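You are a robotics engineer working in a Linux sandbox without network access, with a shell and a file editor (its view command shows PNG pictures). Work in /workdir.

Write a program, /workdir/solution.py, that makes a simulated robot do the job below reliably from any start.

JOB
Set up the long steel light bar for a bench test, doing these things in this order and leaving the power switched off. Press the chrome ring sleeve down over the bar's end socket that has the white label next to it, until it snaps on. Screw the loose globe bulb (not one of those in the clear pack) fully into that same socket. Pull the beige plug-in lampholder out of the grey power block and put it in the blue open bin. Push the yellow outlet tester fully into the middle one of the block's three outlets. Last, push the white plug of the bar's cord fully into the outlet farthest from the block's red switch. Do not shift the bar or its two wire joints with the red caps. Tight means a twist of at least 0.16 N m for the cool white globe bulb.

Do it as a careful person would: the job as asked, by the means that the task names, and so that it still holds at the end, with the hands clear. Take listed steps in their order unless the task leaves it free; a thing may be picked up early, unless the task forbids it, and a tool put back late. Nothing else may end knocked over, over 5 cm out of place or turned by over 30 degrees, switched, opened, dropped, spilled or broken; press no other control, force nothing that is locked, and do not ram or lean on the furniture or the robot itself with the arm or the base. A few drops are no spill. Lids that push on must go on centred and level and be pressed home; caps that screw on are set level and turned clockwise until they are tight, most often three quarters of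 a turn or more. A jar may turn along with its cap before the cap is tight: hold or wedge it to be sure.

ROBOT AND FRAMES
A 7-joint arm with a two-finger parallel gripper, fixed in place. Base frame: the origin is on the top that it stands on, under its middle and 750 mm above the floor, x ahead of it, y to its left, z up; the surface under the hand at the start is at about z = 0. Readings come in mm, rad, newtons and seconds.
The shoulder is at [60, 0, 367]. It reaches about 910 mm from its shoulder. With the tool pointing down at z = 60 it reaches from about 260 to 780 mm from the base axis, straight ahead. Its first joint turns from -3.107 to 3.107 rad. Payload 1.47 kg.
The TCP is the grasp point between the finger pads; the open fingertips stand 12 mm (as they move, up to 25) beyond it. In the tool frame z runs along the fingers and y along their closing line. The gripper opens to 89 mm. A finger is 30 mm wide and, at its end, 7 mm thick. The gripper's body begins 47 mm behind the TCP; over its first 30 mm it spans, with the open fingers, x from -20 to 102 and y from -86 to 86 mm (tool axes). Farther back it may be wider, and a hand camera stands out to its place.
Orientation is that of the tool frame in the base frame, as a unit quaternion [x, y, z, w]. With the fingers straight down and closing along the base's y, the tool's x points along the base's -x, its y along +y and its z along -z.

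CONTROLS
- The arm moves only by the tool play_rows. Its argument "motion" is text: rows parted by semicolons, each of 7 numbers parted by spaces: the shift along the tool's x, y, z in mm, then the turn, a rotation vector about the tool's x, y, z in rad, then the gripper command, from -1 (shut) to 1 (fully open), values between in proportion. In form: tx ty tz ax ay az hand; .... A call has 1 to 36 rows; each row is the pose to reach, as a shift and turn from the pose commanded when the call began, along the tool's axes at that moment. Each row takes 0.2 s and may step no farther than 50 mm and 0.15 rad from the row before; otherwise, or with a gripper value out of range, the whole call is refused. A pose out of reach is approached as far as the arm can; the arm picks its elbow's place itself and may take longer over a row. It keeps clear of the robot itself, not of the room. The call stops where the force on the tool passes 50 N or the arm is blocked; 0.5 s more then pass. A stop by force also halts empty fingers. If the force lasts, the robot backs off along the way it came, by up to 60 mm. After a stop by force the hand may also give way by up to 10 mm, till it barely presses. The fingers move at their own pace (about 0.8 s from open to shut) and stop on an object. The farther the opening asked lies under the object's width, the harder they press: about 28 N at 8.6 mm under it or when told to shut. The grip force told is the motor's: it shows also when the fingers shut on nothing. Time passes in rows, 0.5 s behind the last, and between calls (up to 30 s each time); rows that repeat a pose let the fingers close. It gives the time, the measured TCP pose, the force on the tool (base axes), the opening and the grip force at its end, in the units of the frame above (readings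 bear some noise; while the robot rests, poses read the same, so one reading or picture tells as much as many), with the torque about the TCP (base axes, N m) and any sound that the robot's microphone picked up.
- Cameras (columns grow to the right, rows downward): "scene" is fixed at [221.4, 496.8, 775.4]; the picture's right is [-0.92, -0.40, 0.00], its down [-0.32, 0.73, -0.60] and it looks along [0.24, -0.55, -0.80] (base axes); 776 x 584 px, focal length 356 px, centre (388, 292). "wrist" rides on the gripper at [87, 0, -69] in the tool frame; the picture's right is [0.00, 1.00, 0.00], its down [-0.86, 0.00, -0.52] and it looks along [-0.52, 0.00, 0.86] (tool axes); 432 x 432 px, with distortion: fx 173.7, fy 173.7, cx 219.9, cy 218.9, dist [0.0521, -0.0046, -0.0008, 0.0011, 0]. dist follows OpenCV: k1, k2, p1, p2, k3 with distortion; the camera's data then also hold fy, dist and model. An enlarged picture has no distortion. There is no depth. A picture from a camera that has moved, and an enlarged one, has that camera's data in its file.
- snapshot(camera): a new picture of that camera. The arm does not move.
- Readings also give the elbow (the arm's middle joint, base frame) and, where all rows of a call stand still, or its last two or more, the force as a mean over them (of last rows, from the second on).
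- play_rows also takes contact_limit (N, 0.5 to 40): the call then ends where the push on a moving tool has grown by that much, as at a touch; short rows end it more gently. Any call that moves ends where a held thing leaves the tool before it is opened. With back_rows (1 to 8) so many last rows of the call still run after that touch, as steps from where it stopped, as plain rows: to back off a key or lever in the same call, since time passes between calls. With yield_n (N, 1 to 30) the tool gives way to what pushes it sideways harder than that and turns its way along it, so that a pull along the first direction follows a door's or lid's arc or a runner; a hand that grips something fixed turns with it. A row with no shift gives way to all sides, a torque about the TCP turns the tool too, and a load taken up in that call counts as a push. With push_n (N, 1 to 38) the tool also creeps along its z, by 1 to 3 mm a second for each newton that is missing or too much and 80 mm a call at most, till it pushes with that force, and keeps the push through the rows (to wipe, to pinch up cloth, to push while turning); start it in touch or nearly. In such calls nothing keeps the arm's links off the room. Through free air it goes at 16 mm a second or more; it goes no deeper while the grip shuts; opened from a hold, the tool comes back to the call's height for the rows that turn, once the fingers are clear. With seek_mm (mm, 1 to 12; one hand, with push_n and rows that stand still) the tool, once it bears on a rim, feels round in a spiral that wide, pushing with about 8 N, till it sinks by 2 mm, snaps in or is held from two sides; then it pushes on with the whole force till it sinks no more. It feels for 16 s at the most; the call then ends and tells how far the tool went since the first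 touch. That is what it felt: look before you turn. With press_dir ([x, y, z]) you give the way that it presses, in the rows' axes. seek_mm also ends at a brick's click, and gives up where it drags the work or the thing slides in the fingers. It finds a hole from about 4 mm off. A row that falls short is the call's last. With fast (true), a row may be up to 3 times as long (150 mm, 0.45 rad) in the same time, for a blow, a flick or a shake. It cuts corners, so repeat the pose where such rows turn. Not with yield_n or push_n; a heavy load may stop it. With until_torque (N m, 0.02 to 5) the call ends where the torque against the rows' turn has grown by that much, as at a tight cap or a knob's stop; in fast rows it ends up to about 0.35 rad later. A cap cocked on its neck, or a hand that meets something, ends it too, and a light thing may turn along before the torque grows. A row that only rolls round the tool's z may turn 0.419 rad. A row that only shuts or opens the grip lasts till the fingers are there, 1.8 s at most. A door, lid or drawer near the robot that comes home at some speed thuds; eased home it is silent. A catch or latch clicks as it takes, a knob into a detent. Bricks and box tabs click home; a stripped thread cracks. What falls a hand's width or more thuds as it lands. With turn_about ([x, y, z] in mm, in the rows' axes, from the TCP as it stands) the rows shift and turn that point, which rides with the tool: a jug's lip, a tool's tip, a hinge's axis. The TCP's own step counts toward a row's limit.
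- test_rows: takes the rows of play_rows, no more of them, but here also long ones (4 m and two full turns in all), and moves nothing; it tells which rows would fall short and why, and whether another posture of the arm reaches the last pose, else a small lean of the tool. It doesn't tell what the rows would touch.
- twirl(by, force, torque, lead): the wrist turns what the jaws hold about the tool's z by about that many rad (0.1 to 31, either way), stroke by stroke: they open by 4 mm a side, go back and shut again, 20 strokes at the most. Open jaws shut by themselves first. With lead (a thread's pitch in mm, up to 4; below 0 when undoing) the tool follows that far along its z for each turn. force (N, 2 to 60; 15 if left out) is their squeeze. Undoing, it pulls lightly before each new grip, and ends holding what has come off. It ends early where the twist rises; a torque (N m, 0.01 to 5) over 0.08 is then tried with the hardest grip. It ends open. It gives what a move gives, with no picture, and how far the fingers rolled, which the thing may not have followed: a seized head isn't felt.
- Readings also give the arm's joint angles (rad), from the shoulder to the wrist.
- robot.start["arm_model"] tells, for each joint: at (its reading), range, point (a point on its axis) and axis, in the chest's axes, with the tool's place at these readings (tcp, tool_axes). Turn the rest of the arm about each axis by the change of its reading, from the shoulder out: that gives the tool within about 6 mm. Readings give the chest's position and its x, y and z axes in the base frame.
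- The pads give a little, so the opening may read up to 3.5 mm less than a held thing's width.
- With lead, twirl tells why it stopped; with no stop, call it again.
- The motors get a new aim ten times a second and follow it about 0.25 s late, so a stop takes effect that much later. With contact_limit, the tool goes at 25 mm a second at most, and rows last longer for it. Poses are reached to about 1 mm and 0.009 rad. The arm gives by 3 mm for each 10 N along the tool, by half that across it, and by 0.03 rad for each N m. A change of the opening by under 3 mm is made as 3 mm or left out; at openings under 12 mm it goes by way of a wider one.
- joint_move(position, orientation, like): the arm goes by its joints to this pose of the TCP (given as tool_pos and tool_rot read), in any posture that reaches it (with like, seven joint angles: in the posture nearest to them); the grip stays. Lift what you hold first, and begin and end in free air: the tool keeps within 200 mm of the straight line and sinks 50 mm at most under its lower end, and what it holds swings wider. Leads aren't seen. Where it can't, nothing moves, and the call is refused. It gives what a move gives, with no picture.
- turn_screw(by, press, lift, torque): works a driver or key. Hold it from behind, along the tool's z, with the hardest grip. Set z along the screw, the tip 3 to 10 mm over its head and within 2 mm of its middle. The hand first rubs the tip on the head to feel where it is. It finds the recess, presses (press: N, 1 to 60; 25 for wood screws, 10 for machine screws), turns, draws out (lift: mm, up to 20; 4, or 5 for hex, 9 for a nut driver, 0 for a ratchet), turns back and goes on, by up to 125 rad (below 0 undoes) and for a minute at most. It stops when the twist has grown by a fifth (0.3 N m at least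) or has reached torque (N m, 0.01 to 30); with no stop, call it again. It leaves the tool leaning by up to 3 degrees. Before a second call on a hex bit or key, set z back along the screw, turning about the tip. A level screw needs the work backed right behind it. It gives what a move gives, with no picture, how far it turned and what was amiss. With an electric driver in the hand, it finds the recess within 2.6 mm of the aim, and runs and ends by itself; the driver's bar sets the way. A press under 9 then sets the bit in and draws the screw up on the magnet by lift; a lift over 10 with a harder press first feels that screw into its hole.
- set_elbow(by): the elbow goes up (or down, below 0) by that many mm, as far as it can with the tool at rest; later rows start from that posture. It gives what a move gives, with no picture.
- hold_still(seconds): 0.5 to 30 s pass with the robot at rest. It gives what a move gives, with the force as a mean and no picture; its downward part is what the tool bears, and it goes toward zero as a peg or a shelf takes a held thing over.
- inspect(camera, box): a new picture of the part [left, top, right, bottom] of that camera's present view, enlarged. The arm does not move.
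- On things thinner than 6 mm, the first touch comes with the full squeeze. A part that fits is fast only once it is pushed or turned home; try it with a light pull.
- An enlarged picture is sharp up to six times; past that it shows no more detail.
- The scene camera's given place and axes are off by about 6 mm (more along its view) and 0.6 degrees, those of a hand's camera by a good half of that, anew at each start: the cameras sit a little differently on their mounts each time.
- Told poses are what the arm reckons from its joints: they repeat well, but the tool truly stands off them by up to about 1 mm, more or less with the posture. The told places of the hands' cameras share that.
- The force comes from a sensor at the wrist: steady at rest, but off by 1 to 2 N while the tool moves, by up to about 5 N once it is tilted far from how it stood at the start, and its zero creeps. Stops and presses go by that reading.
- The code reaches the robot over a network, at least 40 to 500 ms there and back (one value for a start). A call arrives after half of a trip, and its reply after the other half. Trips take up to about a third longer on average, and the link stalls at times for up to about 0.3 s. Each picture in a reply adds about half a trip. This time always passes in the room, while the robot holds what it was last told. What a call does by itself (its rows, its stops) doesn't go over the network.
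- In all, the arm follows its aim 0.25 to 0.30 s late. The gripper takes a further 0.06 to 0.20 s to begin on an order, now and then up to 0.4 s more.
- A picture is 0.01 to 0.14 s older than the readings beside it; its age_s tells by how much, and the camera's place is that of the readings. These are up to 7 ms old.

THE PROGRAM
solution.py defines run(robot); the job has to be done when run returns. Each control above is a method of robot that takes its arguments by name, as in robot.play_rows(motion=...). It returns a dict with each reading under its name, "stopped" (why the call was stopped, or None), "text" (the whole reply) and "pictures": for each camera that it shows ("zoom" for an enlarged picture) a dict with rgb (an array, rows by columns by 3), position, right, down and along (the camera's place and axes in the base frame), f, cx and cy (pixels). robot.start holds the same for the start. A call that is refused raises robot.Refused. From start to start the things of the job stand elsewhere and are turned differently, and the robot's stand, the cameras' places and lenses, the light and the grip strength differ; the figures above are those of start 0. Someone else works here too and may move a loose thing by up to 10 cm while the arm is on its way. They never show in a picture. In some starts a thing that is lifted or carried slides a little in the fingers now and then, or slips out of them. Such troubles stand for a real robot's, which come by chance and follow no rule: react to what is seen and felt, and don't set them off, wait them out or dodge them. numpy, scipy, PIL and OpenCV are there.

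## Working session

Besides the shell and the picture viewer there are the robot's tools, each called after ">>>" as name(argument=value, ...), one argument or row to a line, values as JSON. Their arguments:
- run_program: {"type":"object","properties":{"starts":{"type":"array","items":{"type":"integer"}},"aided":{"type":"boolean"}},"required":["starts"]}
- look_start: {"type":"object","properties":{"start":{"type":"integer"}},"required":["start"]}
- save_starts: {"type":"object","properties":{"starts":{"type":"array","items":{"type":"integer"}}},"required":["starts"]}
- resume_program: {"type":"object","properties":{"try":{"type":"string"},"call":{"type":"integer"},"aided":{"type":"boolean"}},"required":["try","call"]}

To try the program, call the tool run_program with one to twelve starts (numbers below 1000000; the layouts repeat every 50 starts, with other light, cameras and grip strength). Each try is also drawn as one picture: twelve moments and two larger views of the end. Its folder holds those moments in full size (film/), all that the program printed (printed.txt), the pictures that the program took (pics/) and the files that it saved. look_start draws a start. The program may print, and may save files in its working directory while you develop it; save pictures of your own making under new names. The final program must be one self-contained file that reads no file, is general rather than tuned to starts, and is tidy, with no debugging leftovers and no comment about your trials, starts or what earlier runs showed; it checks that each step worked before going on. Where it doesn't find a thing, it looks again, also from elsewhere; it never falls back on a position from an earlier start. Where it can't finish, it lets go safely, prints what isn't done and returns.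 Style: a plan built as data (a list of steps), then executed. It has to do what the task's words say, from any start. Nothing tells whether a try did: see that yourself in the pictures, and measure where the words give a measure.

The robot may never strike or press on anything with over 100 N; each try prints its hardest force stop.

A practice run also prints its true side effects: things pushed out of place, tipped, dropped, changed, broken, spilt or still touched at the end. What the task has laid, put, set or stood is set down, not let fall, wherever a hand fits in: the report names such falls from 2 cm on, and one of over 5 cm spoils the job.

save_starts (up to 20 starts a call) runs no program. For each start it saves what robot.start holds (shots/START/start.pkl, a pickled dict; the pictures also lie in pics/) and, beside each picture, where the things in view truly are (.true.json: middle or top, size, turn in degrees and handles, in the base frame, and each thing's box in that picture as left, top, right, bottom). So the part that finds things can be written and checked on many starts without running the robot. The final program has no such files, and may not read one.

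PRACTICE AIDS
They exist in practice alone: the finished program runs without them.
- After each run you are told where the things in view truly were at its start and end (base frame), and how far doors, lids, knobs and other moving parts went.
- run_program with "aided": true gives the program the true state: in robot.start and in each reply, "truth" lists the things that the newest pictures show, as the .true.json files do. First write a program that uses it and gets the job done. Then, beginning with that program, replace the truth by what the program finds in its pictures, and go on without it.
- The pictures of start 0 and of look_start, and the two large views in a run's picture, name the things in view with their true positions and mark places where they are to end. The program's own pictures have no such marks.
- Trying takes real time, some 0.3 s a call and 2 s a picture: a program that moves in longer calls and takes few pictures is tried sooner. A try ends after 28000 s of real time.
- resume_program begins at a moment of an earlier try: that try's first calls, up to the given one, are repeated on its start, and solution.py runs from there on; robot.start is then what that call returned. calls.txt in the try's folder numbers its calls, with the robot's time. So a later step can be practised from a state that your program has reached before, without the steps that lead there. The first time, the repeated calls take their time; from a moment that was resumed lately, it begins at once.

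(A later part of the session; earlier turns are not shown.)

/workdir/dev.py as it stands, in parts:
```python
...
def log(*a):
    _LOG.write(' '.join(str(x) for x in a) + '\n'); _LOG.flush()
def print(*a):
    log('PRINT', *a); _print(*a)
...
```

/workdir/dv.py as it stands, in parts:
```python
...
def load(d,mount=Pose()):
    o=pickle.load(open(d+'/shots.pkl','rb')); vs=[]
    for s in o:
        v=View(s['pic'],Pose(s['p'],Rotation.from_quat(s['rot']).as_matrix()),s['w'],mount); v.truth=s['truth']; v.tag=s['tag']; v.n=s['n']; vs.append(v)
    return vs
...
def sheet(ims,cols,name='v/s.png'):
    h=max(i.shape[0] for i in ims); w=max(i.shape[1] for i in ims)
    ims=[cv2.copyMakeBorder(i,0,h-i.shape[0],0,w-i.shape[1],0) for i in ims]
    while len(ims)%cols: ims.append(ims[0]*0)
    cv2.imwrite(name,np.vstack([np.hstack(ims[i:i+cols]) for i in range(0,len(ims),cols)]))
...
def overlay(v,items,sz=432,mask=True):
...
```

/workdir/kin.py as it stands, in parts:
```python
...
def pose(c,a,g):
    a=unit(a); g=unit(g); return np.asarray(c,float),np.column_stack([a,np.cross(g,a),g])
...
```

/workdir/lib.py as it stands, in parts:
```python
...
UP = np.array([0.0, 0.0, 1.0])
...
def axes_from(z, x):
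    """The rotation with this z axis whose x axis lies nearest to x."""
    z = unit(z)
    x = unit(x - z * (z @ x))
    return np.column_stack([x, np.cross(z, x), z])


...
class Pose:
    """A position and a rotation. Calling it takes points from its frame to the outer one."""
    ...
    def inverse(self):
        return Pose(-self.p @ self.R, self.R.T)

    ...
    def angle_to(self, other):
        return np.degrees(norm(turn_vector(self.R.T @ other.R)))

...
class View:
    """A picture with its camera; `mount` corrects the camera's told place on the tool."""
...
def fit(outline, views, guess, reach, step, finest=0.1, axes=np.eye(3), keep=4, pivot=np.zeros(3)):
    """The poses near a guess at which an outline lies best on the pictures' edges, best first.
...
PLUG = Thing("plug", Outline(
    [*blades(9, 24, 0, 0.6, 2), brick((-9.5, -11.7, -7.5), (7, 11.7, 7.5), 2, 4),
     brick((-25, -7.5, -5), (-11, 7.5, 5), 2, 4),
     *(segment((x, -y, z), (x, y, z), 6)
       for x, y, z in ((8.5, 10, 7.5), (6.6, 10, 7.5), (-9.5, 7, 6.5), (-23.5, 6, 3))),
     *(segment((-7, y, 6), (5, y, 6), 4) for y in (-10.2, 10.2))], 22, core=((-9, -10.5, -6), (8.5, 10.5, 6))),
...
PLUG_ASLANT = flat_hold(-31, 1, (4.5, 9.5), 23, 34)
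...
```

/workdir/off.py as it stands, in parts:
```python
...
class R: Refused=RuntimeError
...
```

```bash
cd /workdir; ls runs | tail -12; cat dev.py | head -150; cat lg2.sh
```

```text
073_start11
073_start12
073_start15
073_start26
074_start17
074_start18
074_start19
074_start21
074_start24
074_start31
074_start33
074_start4


# ================================================================ development only
import pickle as _pickle, time as _time, traceback as _tb, base64 as _b64, zlib as _zlib
np.set_printoptions(precision=1, suppress=True, linewidth=220)
_LOG = open('log.txt', 'w'); _SHOTS = []; _T0 = _time.process_time(); _print = print
SCENE = True; RESUME = None; FIRST = 0; LAST = 99; _STATES = {}
def log(*a):
    _LOG.write(' '.join(str(x) for x in a) + '\n'); _LOG.flush()
def print(*a):
    log('PRINT', *a); _print(*a)
def _caller():
    return '>'.join(f.name for f in _tb.extract_stack()[:-2] if f.name not in ('<module>', 'run', '_run', 'call', 'play', 'wrap', '<lambda>', 'view_of', 'carry_out', '_carry', '_fs2', '_sh2') and 'solution' in f.filename)[-70:]
class Recorder:
    def __init__(s, robot):
        s._r = robot; s.start = robot.start; s.Refused = robot.Refused; s.n = 0; s.last = robot.start; s.truth = None
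    def __getattr__(s, name):
        def call(**kw):
            s.n += 1
            try: r = getattr(s._r, name)(**kw)
            except s.Refused as e:
                log('#%d' % s.n, name, 'REFUSED', e, _caller(), kw.get('like')); raise
            known = ('time', 'tool_', 'contact_force', 'moment', 'gripper_w', 'finger_f', 'joint angles', 'elbow', 'joints allow', 'chest', 'truth', 'mean force', 'stops so far', 'picture', 'zoom', 'wrist')
            extra = [l[:150] for l in r['text'].split('\n') if l and not l.startswith(known)]
            if name in ('inspect', 'snapshot'):
                pic = list(r['pictures'].values())[-1]; s.truth = r.get('truth')
                _SHOTS.append(dict(n=s.n, tag=_caller(), pic=pic, p=s.last['tool_pos'], rot=s.last['tool_rot'], w=s.last['gripper_width'], truth=r.get('truth'), fits=[], mount=(_JOB[0].eye.mount.p, _JOB[0].eye.mount.R)))
                log('#%d' % s.n, 'pic', len(_SHOTS) - 1, _caller())
                caps = [(t['name'][:5], t['centre'][:2]) for t in r.get('truth') or [] if ('splice' in t['name'] or 'vanity' in t['name']) and 'centre' in t]
                ref = dict(white=(-67, 630), black=(-54.5, 656), vanit=(17, 664))
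                if caps and _JOB[0].bar is not None and _STATES and max(_STATES) >= 8: log('   CAPS', *sorted('%s %s' % (n, (np.array(c) - (_JOB[0].block.p[:2] / 5).round() * 5 - ref[n]).astype(int).tolist()) for n, c in caps))
            elif 'tool_pos' in r:
                s.last = r
                log('#%d' % s.n, name[:5], _caller(), 't%.0f' % r['time'], np.array(r['tool_pos']), 'F', np.array(r['contact_force']), 'M', r['moment'], 'w', r['gripper_width'], 'q', np.round(r['joint angles'], 2).tolist(), extra or '')
            else: log('#%d' % s.n, name, r['text'])
            return r
        return call
_NAMES = dict(SLEEVE='chrome socket sleeve', BULB='cool white globe bulb', LAMPHOLDER='plug-in lampholder', BIN='parts bin', TESTER='outlet tester', PLUG='extension cord plug', SOCKET='fourth lampholder', OUTLETS='middle bench outlet')
def _oname(o):
    for k, v in globals().items():
        if k.isupper() and (v is o or getattr(v, 'outline', None) is o): return k
def _report(name, m):
    if m.pose is None: return log('   SEE', name, 'none')
    _SHOTS[-1]['fits'].append((name, m.pose.p, m.pose.R, m.score))
    t = [(x['centre'], x.get('yaw'), x.get('tilt')) for x in _JOB[0].arm.robot.truth or [] if x['name'] == _NAMES.get(name) and 'centre' in x]
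    log('   SEE', name, '%.2f' % m.score, m.pose.p, 'yaw %.0f' % m.pose.yaw, 'up', np.round(m.pose.R[2], 2).tolist(), 'TRUE %s' % t if t else '')
_fit = fit; _search = search; _JOB = [None]
def fit(outline, *a, **k):
    r = _fit(outline, *a, **k)
    if not _tb.extract_stack()[-2].name.startswith(('search', '<listcomp>', '<genexpr>')): _report(_oname(outline), r[0])
    return r
def search(thing, *a, **k):
    t = _time.process_time(); r = _search(thing, *a, **k)
    for m in r[:2] or [Match(None, 0)]: _report(_oname(thing.outline), m)
    if _time.process_time() - t > 3: log('   slow search %.0f' % (_time.process_time() - t))
    return r
_choose = Arm.choose
def _ch(self, options, *a, **k):
    t = _time.process_time()
    try: return _choose(self, options, *a, **k)
    finally:
        if _time.process_time() - t > 3: log('   slow choose %.0f' % (_time.process_time() - t), len(options))
Arm.choose = _ch
def _enc(v):
    if isinstance(v, Pose): return ('Pose', v.p, v.R)
    if isinstance(v, dict): return {k: _enc(x) for k, x in v.items()}
    if type(v) in (tuple, list): return type(v)(_enc(x) for x in v)
    return v
def _dec(v):
    if isinstance(v, tuple) and len(v) == 3 and isinstance(v[0], str) and v[0] == 'Pose': return Pose(v[1], v[2])
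    if isinstance(v, dict): return {k: _dec(x) for k, x in v.items()}
    if type(v) in (tuple, list): return type(v)(_dec(x) for x in v)
    return v
_carry = carry_out; _Job = Job; _plan = build_plan
def carry_out(job, step):
    i = [s.title for s in _plan(job)].index(step.title)
    if not FIRST <= i <= LAST: return True
    rec = job.arm.robot
    st = {k: v for k, v in rec.start.items() if k not in ('truth', 'pictures')}
    st['pictures'] = {k: {**p, 'rgb': None} for k, p in rec.start['pictures'].items()}
    _STATES[i] = dict(n=rec.n, start=st, job=_enc({k: v for k, v in vars(job).items() if k not in ('arm', 'eye', 'room', 'load', 'hold', 'held', 'seeming')}), solids=_enc(job.room.solids), mount=_enc(job.eye.mount), opening=job.arm.opening)
    log('STEP', i, step.title, 'after call', rec.n)
    r = _carry(job, step)
    if i == 5: log('NOTE screwed %.1f' % job.screwed)
    if i == 12 and SCENE and r:
        job.look_at(job.by_bar(-75, 205), 300); job.eye.wide()
    return r
def Job(robot):
    if RESUME:
        S = _pickle.loads(_zlib.decompress(_b64.b64decode(RESUME))); now = robot.start
        for p in S['start']['pictures'].values(): p['rgb'] = np.zeros((432, 432, 3), np.uint8)
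        robot.start = S['start']; robot.n = S['n']
    job = _JOB[0] = _Job(robot)
    if RESUME:
        vars(job).update(_dec(S['job'])); job.room.solids.update(_dec(S['solids'])); job.eye.mount = _dec(S['mount']); job.arm.opening = S['opening']; job.arm.take(now); job.arm.aim = job.arm.pose
        for k in set(job.room.solids) - set(S['solids']): job.room.remove(k)
    return job
_run = run
def run(robot):
    try: _run(Recorder(robot))
    except Exception: print(_tb.format_exc())
    finally:
        log('CPU', _time.process_time() - _T0); _pickle.dump(_SHOTS, open('shots.pkl', 'wb')); _pickle.dump(_STATES, open('states.pkl', 'wb'))
_fs = Bench.follow_slide
_OFF = dict(sleeve=(0, 0, -11), bulb=(0, 0, -11.5), tester=(-1.5, 0, 0), plug=(0, 0, 0), lampholder=(0, 0, -28))
def _fs2(self):
    h = self.held; name = self.load.name
    try: _fs(self)
    finally:
        tool = self.arm.pose; t = [x for x in self.arm.robot.truth or [] if x['name'] == _NAMES[name.upper()] and 'centre' in x]
        log('   HELD', name, 'world error of new held', t and np.array(t[0]['centre']) - tool(self.held(_OFF[name])), 'tilt', t and t[0].get('tilt'), 'SLID %s deg %.1f' % (tool.R @ (self.held.p - h.p), self.held.angle_to(h)) if h is not self.held else '')
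Bench.follow_slide = _fs2
_sa = search_anyhow
def search_anyhow(thing, *a):
    t = _time.process_time(); m = _sa(thing, *a); log('   ANYHOW %.0f s' % (_time.process_time() - t)); _report('TESTER', m); return m
#!/bin/bash
# lg2.sh RUN FROMSTEP TOSTEP PATTERN
awk "/STEP $2 /,/STEP $3 /" runs/$1/log.txt | grep -E "${4:-.}" | sed -E "s/ M \[[^]]*\]//; s/ q \[[^]]*\]//; s/play_ //; s/ up \[0.0, 0.0, 1.0\]//; s/: the force on the tool changed by as much.*/ touch/; s/; the commanded pose.*//; s/\.0([],)])/\1/g; s/  +/ /g" | cut -c1-${W:-150}
```

```bash
cd /workdir; for d in runs/07[0-4]* runs/06[5-9]*; do awk '/^STEP 12/{f=1} f&&/HELD/{print FILENAME": "$0}' $d/log.txt 2>/dev/null | head -3 | cut -c1-200; done | head -70
```

```text
runs/074_start17/log.txt:    HELD plug world error of new held [-0.7  0.4  1.5] tilt 0 
runs/074_start18/log.txt:    HELD plug world error of new held [ 7.7 -0.4  3.5] tilt 4 SLID [-7.   0.  -2.8] deg 16.8
runs/074_start18/log.txt:    HELD plug world error of new held [ 4.7 -0.7  1.6] tilt 9 SLID [ 3.6 -0.1 -0.4] deg 0.0
runs/074_start19/log.txt:    HELD plug world error of new held [-0.6  0.   0.8] tilt 1 
runs/074_start21/log.txt:    HELD plug world error of new held [ 3.7 -0.4  1.7] tilt 7 SLID [-4.2 -0.  -1. ] deg 16.1
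runs/074_start24/log.txt:    HELD plug world error of new held [0.6 0.1 1.2] tilt 0 
runs/074_start31/log.txt:    HELD plug world error of new held [ 0.1 -0.4  1.4] tilt 1 
runs/074_start33/log.txt:    HELD plug world error of new held [5.8 0.5 2.1] tilt 1 SLID [-6.4 -0.  -1.2] deg 0.0
runs/074_start33/log.txt:    HELD plug world error of new held [ 0.1 -0.   0.4] tilt 0 SLID [5.6 0.  1.7] deg 0.0
runs/065_start6/log.txt:    HELD plug world error of new held [0.  0.2 0.2] tilt 2 
runs/066_start10/log.txt:    HELD plug world error of new held [-0.4 -0.5  1. ] tilt 1 
runs/068_start13/log.txt:    HELD plug world error of new held [-0.7 -0.4  1.1] tilt 2 
runs/068_start16/log.txt:    HELD plug world error of new held [-0.  -0.1  1.2] tilt 1 
runs/068_start2/log.txt:    HELD plug world error of new held [-0.2  0.4  0.8] tilt 1 
runs/068_start3/log.txt:    HELD plug world error of new held [-0.5  0.2  1.7] tilt 0 
runs/068_start9/log.txt:    HELD plug world error of new held [-0.8  0.2 -0. ] tilt 1 SLID [1.4 0.  1.7] deg 0.0
```

```bash
cd /workdir; cat sp.py; for s in 18 21 33 17; do echo == $s; awk '/^STEP 12/{f=1} f' runs/074_start$s/log.txt | grep -B3 "HELD" | cut -c1-170 | head -9; done
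```

```text
import pickle,sys,glob,cv2,numpy as np,lib
from dv import *
# sp.py RUNGLOB idx|all cols size [raw]
d=sys.argv[1]; ds=(glob.glob('runs/'+d) or sorted(glob.glob('runs/'+d+'*'))) if d!='-' else [sorted(glob.glob('runs/*'))[-1]]
cols=int(sys.argv[3]); sz=int(sys.argv[4]) if len(sys.argv)>4 else 432
ims=[]
for d in ds:
    o=pickle.load(open(d+'/shots.pkl','rb'))
    a=sys.argv[2]
    idx=range(len(o)) if a=='all' else range(*[int(v) for v in a.split(':')]) if a[0].isdigit() and ':' in a else [int(i) for i in a.split(',')] if a[-1].isdigit() else [i for i,s in enumerate(o) if re.search(a,s['tag'])]
    for i in idx:
        if i>=len(o): continue
        s=o[i]; v=View(s['pic'],Pose(s['p'],Rotation.from_quat(s['rot']).as_matrix()),s['w'],Pose(*s.get('mount',())))
        items=[(getattr(getattr(lib,n),'outline',getattr(lib,n)),Pose(p,R)) for n,p,R,sc in s.get('fits',[])[:2]] if len(sys.argv)<6 else []
        if s['pic']['rgb'].shape[0]!=s['pic']['rgb'].shape[1]: im=cv2.resize(np.ascontiguousarray(gam(s['pic']['rgb'])[...,::-1]),(sz*4//3,sz),interpolation=cv2.INTER_AREA)
        else: im=overlay(v,items,sz,False)
        cv2.putText(im,'%s:%d %s'%(d.split('start')[1],i,' '.join('%.2f'%f[3] for f in s.get('fits',[])[:2])),(3,14),0,.5,(0,255,255)); ims.append(im)
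sheet(ims,cols)
== 18
#438 joint plug_in>carry>approach>travel t712 [371.7  44.6 110.4] F [-1.5  0.5  1.3] M [-0.05, -0.3, 0.03] w 22.7 q [0.14, 0.33, -0.04, 2.32, 0.08, 1.03, 0.04] 
#439 play_ plug_in>start_in_outlet>line_up>line t722 [ 261.6 -145.7   97.8] F [-1.8  0.9  1.1] M [-0.08, -0.35, 0.03] w 22.7 q [-0.13, 0.21, -0.32, 2.61, -0.22, 0.85, -0.
#440 pic 64 plug_in>start_in_outlet>line_up>follow_slide>zoom
   HELD plug world error of new held [ 7.7 -0.4  3.5] tilt 4 SLID [-7.   0.  -2.8] deg 16.8
--
#451 play_ plug_in>start_in_outlet t752 [ 276.1 -143.3   89.6] F [-2.5 -1.2  9.4] M [-0.05, -1.49, -0.21] w 22.7 q [-0.15, 0.44, -0.24, 2.35, -0.14, 1.1, -0.22] ['the too
#452 play_ plug_in>start_in_outlet>line t753 [ 276.6 -149.1   86. ] F [-4.6 -6.3 24.7] M [0.07, -3.43, -0.91] w 22.7 q [-0.14, 0.45, -0.24, 2.35, -0.18, 1.09, -0.24] 
#453 pic 65 plug_in>start_in_outlet>follow_slide>zoom
   HELD plug world error of new held [ 4.7 -0.7  1.6] tilt 9 SLID [ 3.6 -0.1 -0.4] deg 0.0
== 21
#576 joint plug_in>carry>approach>travel t1002 [371.5  -3.5 110.6] F [ 0.6  0.4 -0.3] M [-0.04, 0.07, 0.04] w 23.1 q [-0.0, 0.33, -0.0, 2.32, -0.01, 1.03, 0.0] 
#577 play_ plug_in>start_in_outlet>line_up>line t1012 [ 262.7 -194.5   97.9] F [ 0.7  0.6 -0.2] M [-0.05, 0.04, 0.04] w 22.9 q [-0.28, 0.26, -0.29, 2.53, -0.29, 0.85, -0.
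#578 pic 85 plug_in>start_in_outlet>line_up>follow_slide>zoom
   HELD plug world error of new held [ 3.7 -0.4  1.7] tilt 7 SLID [-4.2 -0.  -1. ] deg 16.1
== 33
#536 joint plug_in>carry>approach>travel t940 [371.8  -5.  110.9] F [-0.1 -0.2 -0.5] M [0.01, -0.01, 0.01] w 23.2 q [-0.01, 0.33, -0.0, 2.33, -0.01, 1.03, -0.01] 
#537 play_ plug_in>start_in_outlet>line_up>line t949 [ 262.  -195.5   98.1] F [-0.7 -0.2 -0.5] M [0.04, -0.09, -0.04] w 23.2 q [-0.28, 0.25, -0.29, 2.53, -0.29, 0.84, -0.
#538 pic 78 plug_in>start_in_outlet>line_up>follow_slide>zoom
   HELD plug world error of new held [5.8 0.5 2.1] tilt 1 SLID [-6.4 -0.  -1.2] deg 0.0
--
#542 play_ plug_in>start_in_outlet t973 [ 268.9 -195.7   81. ] F [ 1.7 -1.9  8.1] M [0.08, 0.02, -0.04] w 23.2 q [-0.28, 0.32, -0.28, 2.51, -0.28, 0.8, -0.33] ['the tool 
#543 play_ plug_in>start_in_outlet>line t975 [ 266.2 -193.9   86. ] F [-0.5 -0.4 -0.8] M [0.06, -0.05, -0.04] w 23.2 q [-0.28, 0.3, -0.28, 2.52, -0.27, 0.82, -0.34] 
#544 pic 79 plug_in>start_in_outlet>follow_slide>zoom
   HELD plug world error of new held [ 0.1 -0.   0.4] tilt 0 SLID [5.6 0.  1.7] deg 0.0
== 17
#448 joint plug_in>carry>approach>travel t757 [373.1 394.  110.9] F [-0.4 -0.7  1.3] M [0.12, -0.17, -0.04] w 23.1 q [0.71, 0.72, 0.05, 1.68, 0.35, 1.18, 0.55] 
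#449 play_ plug_in>start_in_outlet>line_up>line t767 [262.6 204.5  97.3] F [ 0.1 -0.2  1.2] M [0.08, -0.13, -0.03] w 23.1 q [0.59, 0.26, 0.01, 2.51, 0.39, 0.87, 0.28] 
#450 pic 62 plug_in>start_in_outlet>line_up>follow_slide>zoom
   HELD plug world error of new held [-0.7  0.4  1.5] tilt 0 
```

```bash
cd /workdir; cat > t30.py <<'E'
import pickle,glob,cv2,numpy as np,lib,re
from dv import *
ims=[]
for r in ['074_start18','074_start21','074_start33','074_start17','074_start24','068_start9']:
    o=pickle.load(open('runs/'+r+'/shots.pkl','rb'))
    s=[s for s in o if 'follow_slide' in s['tag'] and any(f[0]=='PLUG' for f in s['fits']) or 'follow_slide' in s['tag'] and s['w']<25][0]
    v=View(s['pic'],Pose(s['p'],Rotation.from_quat(s['rot']).as_matrix()),s['w'],Pose(*s['mount']))
    print(r,s['fits'])
    ims.append(overlay(v,[],400,False))
sheet(ims,3)
E
python t30.py
```

```text
074_start18 []
074_start21 []
074_start33 []
074_start17 []
074_start24 []
068_start9 [('PLUG', array([ 190.77, -143.6 ,   83.01]), array([[-0., -0.,  1.],
       [ 0.,  1.,  0.],
       [-1.,  0., -0.]]), np.float64(0.6137746150346198)), ('PLUG', array([ 184.49, -143.72,   80.76]), array([[ 0.08, -0.  ,  1.  ],
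       [ 0.  ,  1.  ,  0.  ],
       [-1.  ,  0.  ,  0.08]]), np.float64(0.6168154968938597))]
```

View /workdir/v/s.png

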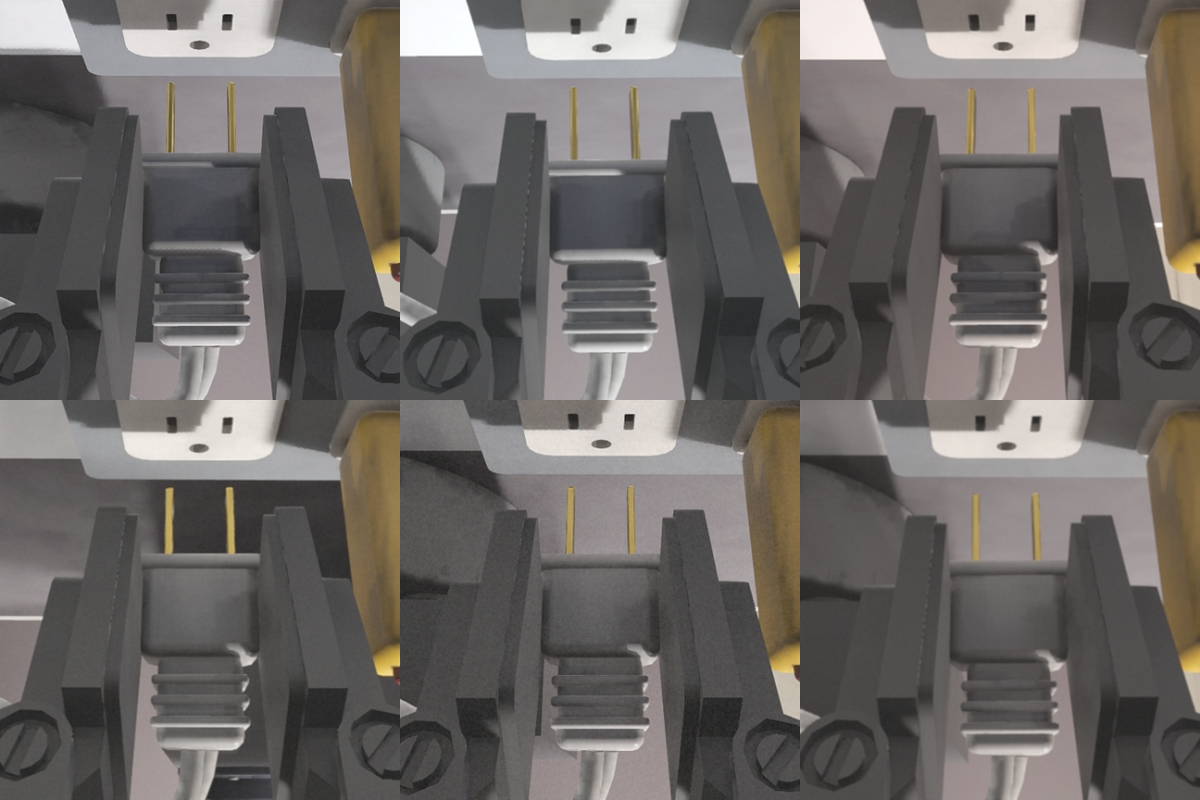

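```bash
cd /workdir; cat > t31.py <<'E'
import pickle,glob,cv2,numpy as np,lib,re
from lib import *
np.set_printoptions(precision=1,suppress=True,linewidth=200)
for r in sorted(glob.glob('runs/06[0-9]*')+glob.glob('runs/07*')):
    try:o=pickle.load(open(r+'/shots.pkl','rb'))
    except Exception: continue
    ss=[s for s in o if 'line_up>follow_slide' in s['tag'] and 21<s['w']<25]
    for s in ss[:1]:
        tool=Pose(s['p'],Rotation.from_quat(s['rot']).as_matrix())
        v=View(s['pic'],tool,s['w'],Pose(*s['mount'])); v.clear[:]=1
        held=PLUG_ASLANT.pose.inverse(); g=tool@held
        t=[x for x in s['truth'] or [] if x['name']=='extension cord plug' and 'centre' in x]
        up=axes_from(-UP,np.cross(UP,tool.R[:,1]))
        out=[]
        for reach in (0,1,2,0,0,0),(0,1,12,0,0,0),(12,1,12,0,0,0),(12,1,12,0,15,0):
            m=fit(PLUG.outline,[v],g,reach,1.5,axes=up,keep=8)[0]
            out.append('%.2f %s %.0f'%(m.score,m.pose.p-g.p,m.pose.angle_to(g)))
        print(r[5:], 'true',t and np.array(t[0]['centre'])-g.p, t and t[0].get('tilt'),' | '.join(out))
E
OMP_NUM_THREADS=1 python t31.py
```

```text
062_start6 true [ 0.2 -0.5  1.2] 1 0.53 [ 0.  -0.2  1.4] 0 | 0.53 [ 0.  -0.2  1.4] 0 | 0.53 [ 0.7 -0.2  1.5] 0 | 0.54 [ 0.5 -0.2  1.5] 0
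063_start6 true [ 0.3 -0.3 -0.1] 1 0.56 [-0.  -0.2  0.3] 0 | 0.56 [-0.  -0.2  0.3] 0 | 0.56 [ 0.2 -0.2  0.4] 0 | 0.59 [-4.6 -0.2 -1.8] 9
064_start6 true [-0.3  0.1  1.6] 0 0.51 [0.  0.  1.8] 0 | 0.51 [0.  0.  1.8] 0 | 0.51 [-0.4 -0.   1.7] 0 | 0.53 [-4.1 -0.  -0.2] 10
065_start6 true [-0.2  0.2  0.3] 2 0.49 [-0.   0.5  0.9] 0 | 0.49 [-0.   0.5  0.9] 0 | 0.49 [-0.   0.5  0.9] 0 | 0.51 [-5.2  0.5 -1.3] 9
066_start10 true [ 0.1 -0.5  0.9] 1 0.55 [-0.   0.7  1.1] 0 | 0.55 [-0.   0.7  1.1] 0 | 0.55 [0.2 0.8 1.1] 0 | 0.55 [0.1 0.8 1.1] 1
068_start13 true [-0.8 -0.4  1.2] 2 0.59 [ 0.  -0.7  0.6] 0 | 0.59 [ 0.  -0.7  0.6] 0 | 0.62 [ 1.  -0.6  0.8] 0 | 0.64 [ 1.1 -0.6  0.7] 2
068_start16 true [-0.3 -0.1  1.5] 1 0.56 [0.  0.5 1.4] 0 | 0.56 [0.  0.5 1.4] 0 | 0.56 [0.1 0.5 1.4] 0 | 0.58 [-6.   0.5 -0.9] 6
068_start2 true [-0.8  0.4  0.9] 1 0.46 [0.  0.8 0.8] 0 | 0.46 [0.  0.8 0.8] 0 | 0.47 [1.1 0.8 1. ] 0 | 0.48 [0.8 0.8 0.8] 2
068_start3 true [-0.1  0.2  2.4] 0 0.53 [-0.   0.2  1.8] 0 | 0.53 [-0.   0.2  1.8] 0 | 0.54 [0.4 0.2 1.9] 0 | 0.56 [-6.   0.3 -0.4] 6
068_start9 true [0.8 0.2 1. ] 1 0.60 [-0.   0.5  0.8] 0 | 0.60 [-0.   0.5  0.8] 0 | 0.62 [1.4 0.6 1. ] 0 | 0.62 [-4.9  0.4 -1.2] 5
074_start17 true [-0.3  0.4  1.7] 0 0.56 [-0.  -0.1  1. ] 0 | 0.56 [-0.  -0.1  1. ] 0 | 0.58 [ 1.1 -0.1  1.2] 0 | 0.58 [ 0.8 -0.1  1.1] 0
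074_start18 true [ 0.8 -0.4  1. ] 4 0.52 [-0.  -0.2  0.5] 0 | 0.52 [-0.  -0.2  0.5] 0 | 0.52 [ 0.6 -0.2  0.6] 0 | 0.62 [-6.8 -0.2 -2.5] 17
074_start19 true [-0.6  0.   0.9] 1 0.54 [0.  0.7 0.8] 0 | 0.54 [0.  0.7 0.8] 0 | 0.55 [1.  0.7 1. ] 0 | 0.57 [-5.2  0.7 -1.5] 6
074_start21 true [-0.4 -0.4  1. ] 7 0.57 [-0.   0.1 -0.3] 0 | 0.57 [-0.   0.1 -0.3] 0 | 0.58 [ 0.7  0.1 -0.2] 0 | 0.67 [-4.6 -0.  -0.8] 16
074_start24 true [0.6 0.1 1. ] 0 0.53 [ 0.  -0.2  1. ] 0 | 0.53 [ 0.  -0.2  1. ] 0 | 0.53 [ 0.  -0.2  1. ] 0 | 0.54 [-7.5 -0.2 -1.2] 16
074_start31 true [-0.4 -0.4  1.4] 1 0.55 [-0.   0.3  1.3] 0 | 0.55 [-0.   0.3  1.3] 0 | 0.55 [0.5 0.3 1.4] 0 | 0.56 [-5.4  0.4 -1.2] 7
074_start33 true [-0.7  0.5  0.8] 1 0.54 [ 0.  -0.4  0.8] 0 | 0.54 [ 0.  -0.4  0.8] 0 | 0.59 [-7.2 -0.2 -1.5] 0 | 0.64 [-6.6 -0.3 -1.5] 2
```

```bash
cd /workdir; for d in runs/06[5-9]* runs/07*; do grep "HELD tester" $d/log.txt | sed "s|^|$(basename $d) |" | sed 's/world error of new held//; s/ \+/ /g' | cut -c1-120; done
```

```text
066_start10 HELD tester [ 0.2 0.2 -1. ] tilt 0 
066_start10 HELD tester [ 0.6 -0.1 -0.8] tilt 0 
066_start2 HELD tester [ 0.2 0.4 -0.6] tilt 0 
066_start3 HELD tester [-0.2 0.4 -0.1] tilt 0 
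066_start3 HELD tester [ 0.3 -0.7 -0.2] tilt 1 
066_start3 HELD tester [-0.3 0.1 -0. ] tilt 1 
066_start33 HELD tester [-0.3 0.4 -0.4] tilt 0 
066_start33 HELD tester [-1.1 0.5 -0.7] tilt 0 
066_start33 HELD tester [-0.4 -0.3 -0.1] tilt 0 
066_start33 HELD tester [ 0.1 -0.3 -0.2] tilt 0 
066_start33 HELD tester [ 0.6 -0.4 -0.9] tilt 1 SLID [-0.8 -0. -4. ] deg 0.0
066_start33 HELD tester [ 0.3 0.4 -0.9] tilt 1 
066_start33 HELD tester [ 1. -0.3 -0.5] tilt 1 
066_start7 HELD tester [-1.2 0.8 -1.9] tilt 0 
066_start9 HELD tester [-0.4 -0.1 -1.4] tilt 0 
068_start13 HELD tester [-0.3 -0.5 -0.9] tilt 0 
068_start13 HELD tester [-0.7 -0.2 -0.7] tilt 0 
068_start13 HELD tester [ 0.4 0.2 -1. ] tilt 0 
068_start13 HELD tester [ 0. 0.4 -0.7] tilt 0 
068_start13 HELD tester [-0.3 0.5 -0.3] tilt 0 
068_start16 HELD tester [ 0.5 0.6 -0.7] tilt 0 
068_start2 HELD tester [-0.2 0.1 -1.2] tilt 0 
068_start2 HELD tester [-0.1 0.5 -0.8] tilt 0 
068_start2 HELD tester [-0.2 0.1 -1. ] tilt 0 
068_start3 HELD tester [-0.2 0.5 -0.6] tilt 0 
068_start3 HELD tester [-0. 0.5 -1.4] tilt 1 
068_start7 HELD tester [-1.1 0.4 -0.7] tilt 0 
068_start9 HELD tester [-0.4 0.3 -1.2] tilt 0 
071_start14 HELD tester [ 0. -0.4 -0.5] tilt 0 
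071_start14 HELD tester [-0.1 0.1 -0.1] tilt 0 
073_start12 HELD tester [0.1 0.3 0.7] tilt 1 SLID [ 0.3 -0. -2.5] deg 0.0
073_start12 HELD tester [0.5 0.3 0.5] tilt 1 
073_start15 HELD tester [ 0.7 0.4 -0.1] tilt 0 
073_start26 HELD tester [0.4 0.3 0.9] tilt 0 
074_start17 HELD tester [ 0.1 -0.3 -0.5] tilt 0 
074_start18 HELD tester [ 0.4 -0.8 1. ] tilt 0 
074_start18 HELD tester [0.9 0.1 1. ] tilt 0 
074_start19 HELD tester [ 0.3 0.3 -0.2] tilt 0 
074_start21 HELD tester [ 0.1 -0.5 -1.1] tilt 0 
074_start21 HELD tester [ 0. 0.7 -0.8] tilt 0 
074_start21 HELD tester [ 0.2 0.3 -0.7] tilt 0 
074_start24 HELD tester [ 1.8 -0.5 0.4] tilt 0 
074_start31 HELD tester [0.4 0.4 0.3] tilt 0 
074_start31 HELD tester [ 0.4 -0.3 -0.4] tilt 0 
074_start31 HELD tester [ 0.3 0.2 -0.3] tilt 0 
074_start31 HELD tester [ 0.6 -0.2 0. ] tilt 0 
074_start31 HELD tester [ 0. -0.2 -0.3] tilt 0 
074_start31 HELD tester [ 0.7 -0.1 -0.8] tilt 0 
074_start31 HELD tester [0.3 0.3 0. ] tilt 1 
074_start31 HELD tester [ 0.7 -0.4 -0. ] tilt 1 
074_start31 HELD tester [ 0. -0.2 -0.3] tilt 0 
074_start31 HELD tester [-0.3 -0. -0.2] tilt 0 
074_start31 HELD tester [ 0.2 -0.4 -0.3] tilt 0 
074_start33 HELD tester [ 0.1 0.3 -2.5] tilt 1 
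074_start4 HELD tester [-1.6 -0. -0.4] tilt 0 SLID [ 1.5 0. -1.6] deg 0.0
```

```bash
cd /workdir; W=170 ./lg2.sh 074_start31 7 8 "start_in|HELD|PRINT|TESTER" | head -60
```

```text
 SEE TESTER 0.68 [ 328. -140.5 13.5] yaw 163 TRUE [([328, -141, 14], -107, 90)]
 SEE TESTER 0.81 [ 328. -140.2 13.5] yaw 163 TRUE [([328, -141, 14], -107, 90)]
 SEE TESTER 0.83 [ 328.5 -140.2 13.5] yaw 163 TRUE [([328, -141, 14], -107, 90)]
 SEE TESTER 0.66 [421.6 4.5 13.5] yaw -59 TRUE [([420, 5, 14], 30, 90)]
 SEE TESTER 0.75 [421.2 4.7 13.5] yaw -60 TRUE [([420, 5, 14], 30, 90)]
 SEE TESTER 0.74 [421.2 4.5 13.5] yaw -60 TRUE [([420, 5, 14], 30, 90)]
 SEE TESTER 0.57 [421.5 5.6 37. ] yaw -89 up [1, 0, 0] TRUE [([421, 6, 36], 0, 180)]
 SEE TESTER 0.48 [421.3 5.8 37. ] yaw -90 up [1, 0, 0] TRUE [([421, 6, 36], 0, 180)]
 SEE TESTER 0.52 [420.9 5.7 36.1] yaw -95 up [1, 0, 0.01] TRUE [([421, 6, 36], 0, 180)]
 SEE TESTER 0.65 [420.8 6.4 37. ] yaw -89 up [1, 0, 0] TRUE [([421, 6, 36], 0, 180)]
 SEE TESTER 0.71 [420.8 6.2 37. ] yaw -89 up [1, 0, 0] TRUE [([421, 6, 36], 0, 180)]
 SEE TESTER 0.66 [430.8 -65. 13.5] yaw 91 up [0, 0, -1] TRUE [([430, -66, 14], 0, 90)]
 SEE TESTER 0.70 [430.8 -64.6 13.5] yaw 90 up [0, 0, -1] TRUE [([430, -66, 14], 0, 90)]
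 SEE TESTER 0.72 [430.4 -64.8 13.5] yaw 90 up [0, 0, -1] TRUE [([430, -66, 14], 0, 90)]
#289 plug_in>start_in_outlet>line_up>line t555 [ 251.1 -295.4 116.6] F [ 0. -0.3 -0.2] w 32.1 
#290 pic 44 plug_in>start_in_outlet>line_up>follow_slide>zoom
 HELD tester world error of new held [0.4 0.4 0.3] tilt 0 
#291 plug_in>start_in_outlet>line_up>line t559 [ 251.3 -295.4 107.2] F [-0.3 -0.2 -0.3] w 32.1 
#292 plug_in>start_in_outlet>touch_down>line t561 [ 251.6 -295.4 99.8] F [-0.1 0.1 1.4] w 32.1 ["stopped in row 6 touch
#293 plug_in>start_in_outlet t578 [ 251.5 -295.6 99.7] F [1.6 0.7 7.5] w 32.1 ['the tool went since the first touch: [-0.4, 0, 0]']
#294 plug_in>start_in_outlet>line t580 [ 249.1 -295. 104.3] F [-0.2 0. -0.7] w 32.1 
#295 pic 45 plug_in>start_in_outlet>follow_slide>zoom
 HELD tester world error of new held [ 0.4 -0.3 -0.4] tilt 0 
#296 plug_in>start_in_outlet>slide_over>settle>line t583 [ 253.9 -294.2 101.4] F [-0.1 -0.1 -0.5] w 32.1 
#297 plug_in>start_in_outlet>slide_over>settle>line t584 [ 254.2 -295.1 104.5] F [-0.4 -0.3 -0.5] w 32.1 
#298 plug_in>start_in_outlet>slide_over>settle>line t586 [ 256.2 -294.7 104.2] F [-0.4 -0.1 -0.3] w 32.1 
#299 plug_in>start_in_outlet>touch_down>line t587 [ 256.5 -294.9 99.7] F [-0.2 -0.1 0.9] w 32.1 ["stopped in row 4 touch
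#300 plug_in>start_in_outlet t604 [ 257. -296.2 99.8] F [0.6 1.7 5.9] w 32.1 ['the tool went since the first touch: [0.4, -1.1, 0]']
#301 plug_in>start_in_outlet>line t606 [ 254.2 -295.1 104.2] F [-0.2 -0.2 -0.2] w 32.1 
#302 pic 46 plug_in>start_in_outlet>follow_slide>zoom
 HELD tester world error of new held [ 0.3 0.2 -0.3] tilt 0 
#303 plug_in>start_in_outlet>slide_over>settle>line t610 [ 246.6 -294.6 101.5] F [-0.4 -0.2 -0.1] w 32.1 
#304 plug_in>start_in_outlet>slide_over>settle>line t610 [ 247.2 -295.4 104.4] F [-0.1 -0.3 -0.4] w 32.1 
#305 plug_in>start_in_outlet>touch_down>line t612 [ 247.7 -295.4 99.6] F [0. 0.1 0.5] w 32.1 ["stopped in row 5 touch
#306 plug_in>start_in_outlet t630 [ 247.9 -295.9 99.7] F [ 0.9 -0.8 7.1] w 32.1 ['the tool went since the first touch: [0, -0.4, 0.2]']
#307 plug_in>start_in_outlet>line t631 [ 244.9 -293.9 103.9] F [-0.1 -0.2 -0.5] w 32.1 
#308 pic 47 plug_in>start_in_outlet>follow_slide>zoom
 HELD tester world error of new held [ 0.6 -0.2 0. ] tilt 0 
PRINT While trying to push the tester into the middle outlet: the tester did not find the slots.
 SEE TESTER 0.69 [420.8 4.8 13.5] yaw 120 up [0, 0, -1] TRUE [([421, 4, 14], 30, 90)]
 SEE TESTER 0.78 [420.3 5. 13.5] yaw 120 up [0, 0, -1] TRUE [([421, 4, 14], 30, 90)]
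 SEE TESTER 0.76 [420.3 4.7 13.5] yaw 120 up [0, 0, -1] TRUE [([421, 4, 14], 30, 90)]
#347 plug_in>start_in_outlet>line_up>line t700 [ 251.6 -294.9 117.3] F [ 0. 0. -0.3] w 32.1 
#348 pic 51 plug_in>start_in_outlet>line_up>follow_slide>zoom
 HELD tester world error of new held [ 0. -0.2 -0.3] tilt 0 
#349 plug_in>start_in_outlet>line_up>line t704 [ 251.3 -294.4 107. ] F [-0.1 -0.1 -0.4] w 32.1 
#350 plug_in>start_in_outlet>slide_over>settle>line t705 [ 251.5 -294.6 107. ] F [ 0. -0.2 -0.4] w 32.1 
#351 plug_in>start_in_outlet>touch_down>line t707 [ 251.7 -294.5 100.4] F [-0.1 -0.2 0.3] w 32.1 ["stopped in row 5 touch
#352 plug_in>start_in_outlet t724 [ 252.5 -295.3 100.1] F [-0.4 0.9 5.9] w 32.1 ['the tool went since the first touch: [0.4, -0.4, -0.1]']
#353 plug_in>start_in_outlet>line t726 [ 250.8 -294.9 104.9] F [-0.3 -0.1 -0.8] w 32.1 
#354 pic 52 plug_in>start_in_outlet>follow_slide>zoom
 HELD tester world error of new held [ 0.7 -0.1 -0.8] tilt 0 
#355 plug_in>start_in_outlet>slide_over>settle>line t730 [ 255.1 -294.9 102.3] F [-0.4 -0.1 -0.4] w 32.1 
#356 plug_in>start_in_outlet>slide_over>settle>line t731 [ 256.3 -294.8 105.6] F [-0.2 -0.1 -0.5] w 32.1 
#357 plug_in>start_in_outlet>touch_down>line t732 [ 255.3 -294.7 99.9] F [-0.1 0.2 0.4] w 32.1 ["stopped in row 5 touch
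#358 plug_in>start_in_outlet t750 [ 251.6 -296. 100.1] F [ 1.3 -1.7 5.6] w 32.1 ['the tool went since the first touch: [-3.9, -1.1, 0]']
#359 plug_in>start_in_outlet>line t751 [ 253.3 -293.7 104. ] F [-0.3 -0.3 -0.2] w 32.1 
#360 pic 53 plug_in>start_in_outlet>follow_slide>zoom
 HELD tester world error of new held [0.3 0.3 0. ] tilt 1 
#361 plug_in>start_in_outlet>slide_over>settle>line t755 [ 245.2 -293.1 100.2] F [ 0. -0.3 -0.4] w 32.1 
```

```bash
cd /workdir; W=150 ./lg2.sh 074_start31 7 8 "start_in|HELD|PRINT" | tail -22; cat > t32.py <<'E'
from off import *
import re
for r in sorted(glob.glob('runs/06[5689]*')+glob.glob('runs/07*')):
    try: S=pickle.load(open(r+'/states.pkl','rb')); b=S[max(S)]['job']['block']; b=Pose(b[1],b[2])
    except Exception as e: continue
    L=open(r+'/log.txt').read()
    seg=L.split('STEP 7')[-1].split('STEP 8')[0]
    print(r[5:],b.p,'%.2f'%b.yaw,'seeks',seg.count('since the first touch'), re.findall(r'first touch: (\[.*?\])',seg)[-3:])
E
python t32.py
```

```text
#412 plug_in>start_in_outlet>touch_down>line t876 [ 256.2 -295.1 99.4] F [-0.2 0. 0.3] w 32.1 ["stopped in row 4 touch
#413 plug_in>start_in_outlet t893 [ 256.7 -295.3 99.4] F [0.3 2.1 8.6] w 32.1 ['the tool went since the first touch: [0.3, 0, 0]']
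#414 plug_in>start_in_outlet>line t894 [ 254.2 -295.8 103.8] F [-0.2 -0.2 -0.7] w 32.1 
#415 pic 60 plug_in>start_in_outlet>follow_slide>zoom
 HELD tester world error of new held [ 0.2 -0.4 -0.3] tilt 0 
#416 plug_in>start_in_outlet>slide_over>settle>line t898 [ 245.7 -295.4 101.3] F [-0.3 -0.1 -0.5] w 32.1 
#417 plug_in>start_in_outlet>slide_over>settle>line t899 [ 248.4 -295.9 103.2] F [-0.2 -0.1 -0.6] w 32.1 
#418 plug_in>start_in_outlet>slide_over>settle>line t900 [ 247.9 -294.2 103.9] F [-0.3 -0.1 -0.7] w 32.1 
#419 plug_in>start_in_outlet>touch_down>line t902 [ 247.7 -293.9 99.2] F [0. 0. 0.2] w 32.1 ["stopped in row 5 touch
#420 plug_in>start_in_outlet t907 [ 250.3 -295.4 88.7] F [ 0.5 -0.2 0. ] w 32.1 ['the tool went since the first touch: [2.4, -1.1, -10.6]', 'stopped i
#421 plug_in>start_in_outlet>press>nudge t908 [ 250.3 -295.4 88.6] F [-0.4 0.5 3. ] w 32.1 
#422 plug_in>start_in_outlet>press>nudge t909 [ 250.5 -295.5 88.6] F [-1.2 1.7 8.7] w 32.1 
#423 plug_in>start_in_outlet>press>nudge t910 [ 250.5 -295.5 88.5] F [-0.8 1.6 10.9] w 32.1 
#424 plug_in>start_in_outlet>press>nudge t911 [ 250.6 -295.5 88.1] F [-1.4 1.9 12.6] w 32.1 
#425 plug_in>start_in_outlet>press>nudge t912 [ 250.7 -295.5 88.1] F [-1.2 2. 13.5] w 32.1 
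#426 plug_in>start_in_outlet>add_load>nudge t913 [ 250.4 -295.4 88.1] F [-0.2 0. 0.4] w 32.1 
#427 plug_in>start_in_outlet>is_caught>nudge t914 [ 250.3 -295. 88.2] F [-1.2 -3.7 -1. ] w 32.1 
#428 plug_in>start_in_outlet>is_caught>nudge t916 [ 250.5 -295.8 88.1] F [-0.9 3.4 1.7] w 32.1 
#429 plug_in>start_in_outlet>is_caught>nudge t916 [ 250.4 -295.5 88.1] F [-0.6 0.4 0.3] w 32.1 
#430 plug_in>start_in_outlet>let_go>grip t918 [ 250.4 -295.5 88.1] F [-0.1 -0.2 -0.1] w 52.8 
#431 plug_in>start_in_outlet>let_go>line t920 [ 274.8 -295.6 132.2] F [-0.1 -0.2 -0.5] w 52.8 
#432 plug_in>start_in_outlet>let_go>line t921 [ 274.7 -295.7 191.8] F [-0.3 -0.1 -0.2] w 52.8 
065_start6 [ 238.72 -195.03   40.16] 0.08 seeks 1 ['[3.1, -0.2, -7.5]']
066_start10 [ 239.34 -194.83   39.94] 0.15 seeks 2 ['[-0.8, 1.0, -10.4]', '[-4.3, 1.2, -10.7]']
066_start13 [ 240.9  -245.54   40.26] 0.04 seeks 0 []
066_start16 [ 188.78 -244.42   40.02] -0.30 seeks 0 []
066_start2 [240.87 154.61  39.95] 0.26 seeks 1 ['[-2.4, -0.1, -10.3]']
066_start3 [ 239.84 -245.76   40.06] 0.21 seeks 3 ['[-0.3, 1.4, -7.5]', '[-3.9, 2.0, -5.9]', '[4.3, 0.0, -5.8]']
066_start33 [ 239.77 -245.62   40.  ] 0.07 seeks 6 ['[-2.7, 1.5, -10.7]', '[-0.4, -0.2, 0.1]', '[3.0, 0.8, -10.9]']
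066_start7 [ 240.74 -296.01   40.11] 0.24 seeks 1 ['[0.8, 0.8, -10.7]']
066_start9 [ 189.98 -194.19   40.01] 0.02 seeks 1 ['[-0.9, 0.9, -10.1]']
068_start13 [ 240.86 -245.54   40.25] 0.01 seeks 4 ['[-0.7, -0.5, 0.1]', '[-0.7, -0.2, 0.1]', '[-0.5, 0.7, -10.4]']
068_start16 [ 188.78 -244.48   40.05] -0.27 seeks 1 ['[-0.8, 1.0, -10.6]']
068_start2 [240.81 154.64  39.97] 0.19 seeks 3 ['[0.6, -0.7, 0.0]', '[-0.6, 0.4, 0.1]', '[1.8, -1.0, -10.6]']
068_start3 [ 239.84 -245.7    39.97] 0.26 seeks 2 ['[-0.3, -0.7, 0.1]', '[-3.2, 0.1, -5.3]']
068_start7 [ 240.77 -295.9    40.5 ] 0.11 seeks 0 []
068_start9 [ 190.06 -194.3    39.97] 0.11 seeks 1 ['[-1.0, 0.6, -10.7]']
069_start7 [ 240.77 -295.9    40.5 ] 0.11 seeks 0 []
071_start1 [ 239.78 -245.31   40.1 ] -0.15 seeks 0 []
071_start10 [ 239.22 -194.87   40.06] 0.03 seeks 0 []
071_start14 [ 240.31 -195.26   40.01] 0.24 seeks 2 ['[-0.3, -0.6, 0.1]', '[-3.9, 1.3, -10.6]']
071_start6 [ 238.81 -195.11   40.3 ] 0.05 seeks 0 []
072_start6 [ 238.81 -195.11   40.3 ] 0.05 seeks 0 []
073_start11 [ 240.08 -195.68   39.99] 0.08 seeks 0 []
073_start12 [240.35 155.28  40.18] -0.21 seeks 2 ['[1.0, -0.5, 0.1]', '[-3.9, 0.3, -10.7]']
073_start15 [ 238.96 -245.1    40.13] -0.19 seeks 1 ['[-0.2, 1.1, -7.9]']
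073_start26 [ 189.36 -244.4    40.12] 0.35 seeks 1 ['[-1.8, 0.2, -5.5]']
074_start17 [239.77 154.63  40.  ] -0.15 seeks 1 ['[-0.9, 0.5, -10.7]']
074_start18 [ 239.55 -195.58   40.06] 0.03 seeks 2 ['[-0.4, -0.6, 0.2]', '[-3.9, 1.0, -10.6]']
074_start19 [ 240.11 -244.5    40.1 ] -0.33 seeks 1 ['[-1.6, 0.4, -10.5]']
074_start21 [ 240.4  -244.51   40.02] 0.20 seeks 3 ['[0.6, -1.2, 0.0]', '[0.0, -0.4, 0.0]', '[2.8, -1.0, -5.5]']
074_start24 [ 188.93 -195.11   40.  ] 0.05 seeks 1 ['[-0.7, 1.4, -10.4]']
074_start31 [ 240.51 -294.94   39.8 ] 0.05 seeks 9 ['[-0.1, -0.3, 0.1]', '[0.3, 0.0, 0.0]', '[2.4, -1.1, -10.6]']
074_start33 [ 239.82 -245.63   40.05] 0.12 seeks 1 ['[0.3, -0.8, -14.7]']
074_start4 [240.86 154.16  40.15] -0.14 seeks 1 ['[-0.4, 0.7, -10.4]']
```

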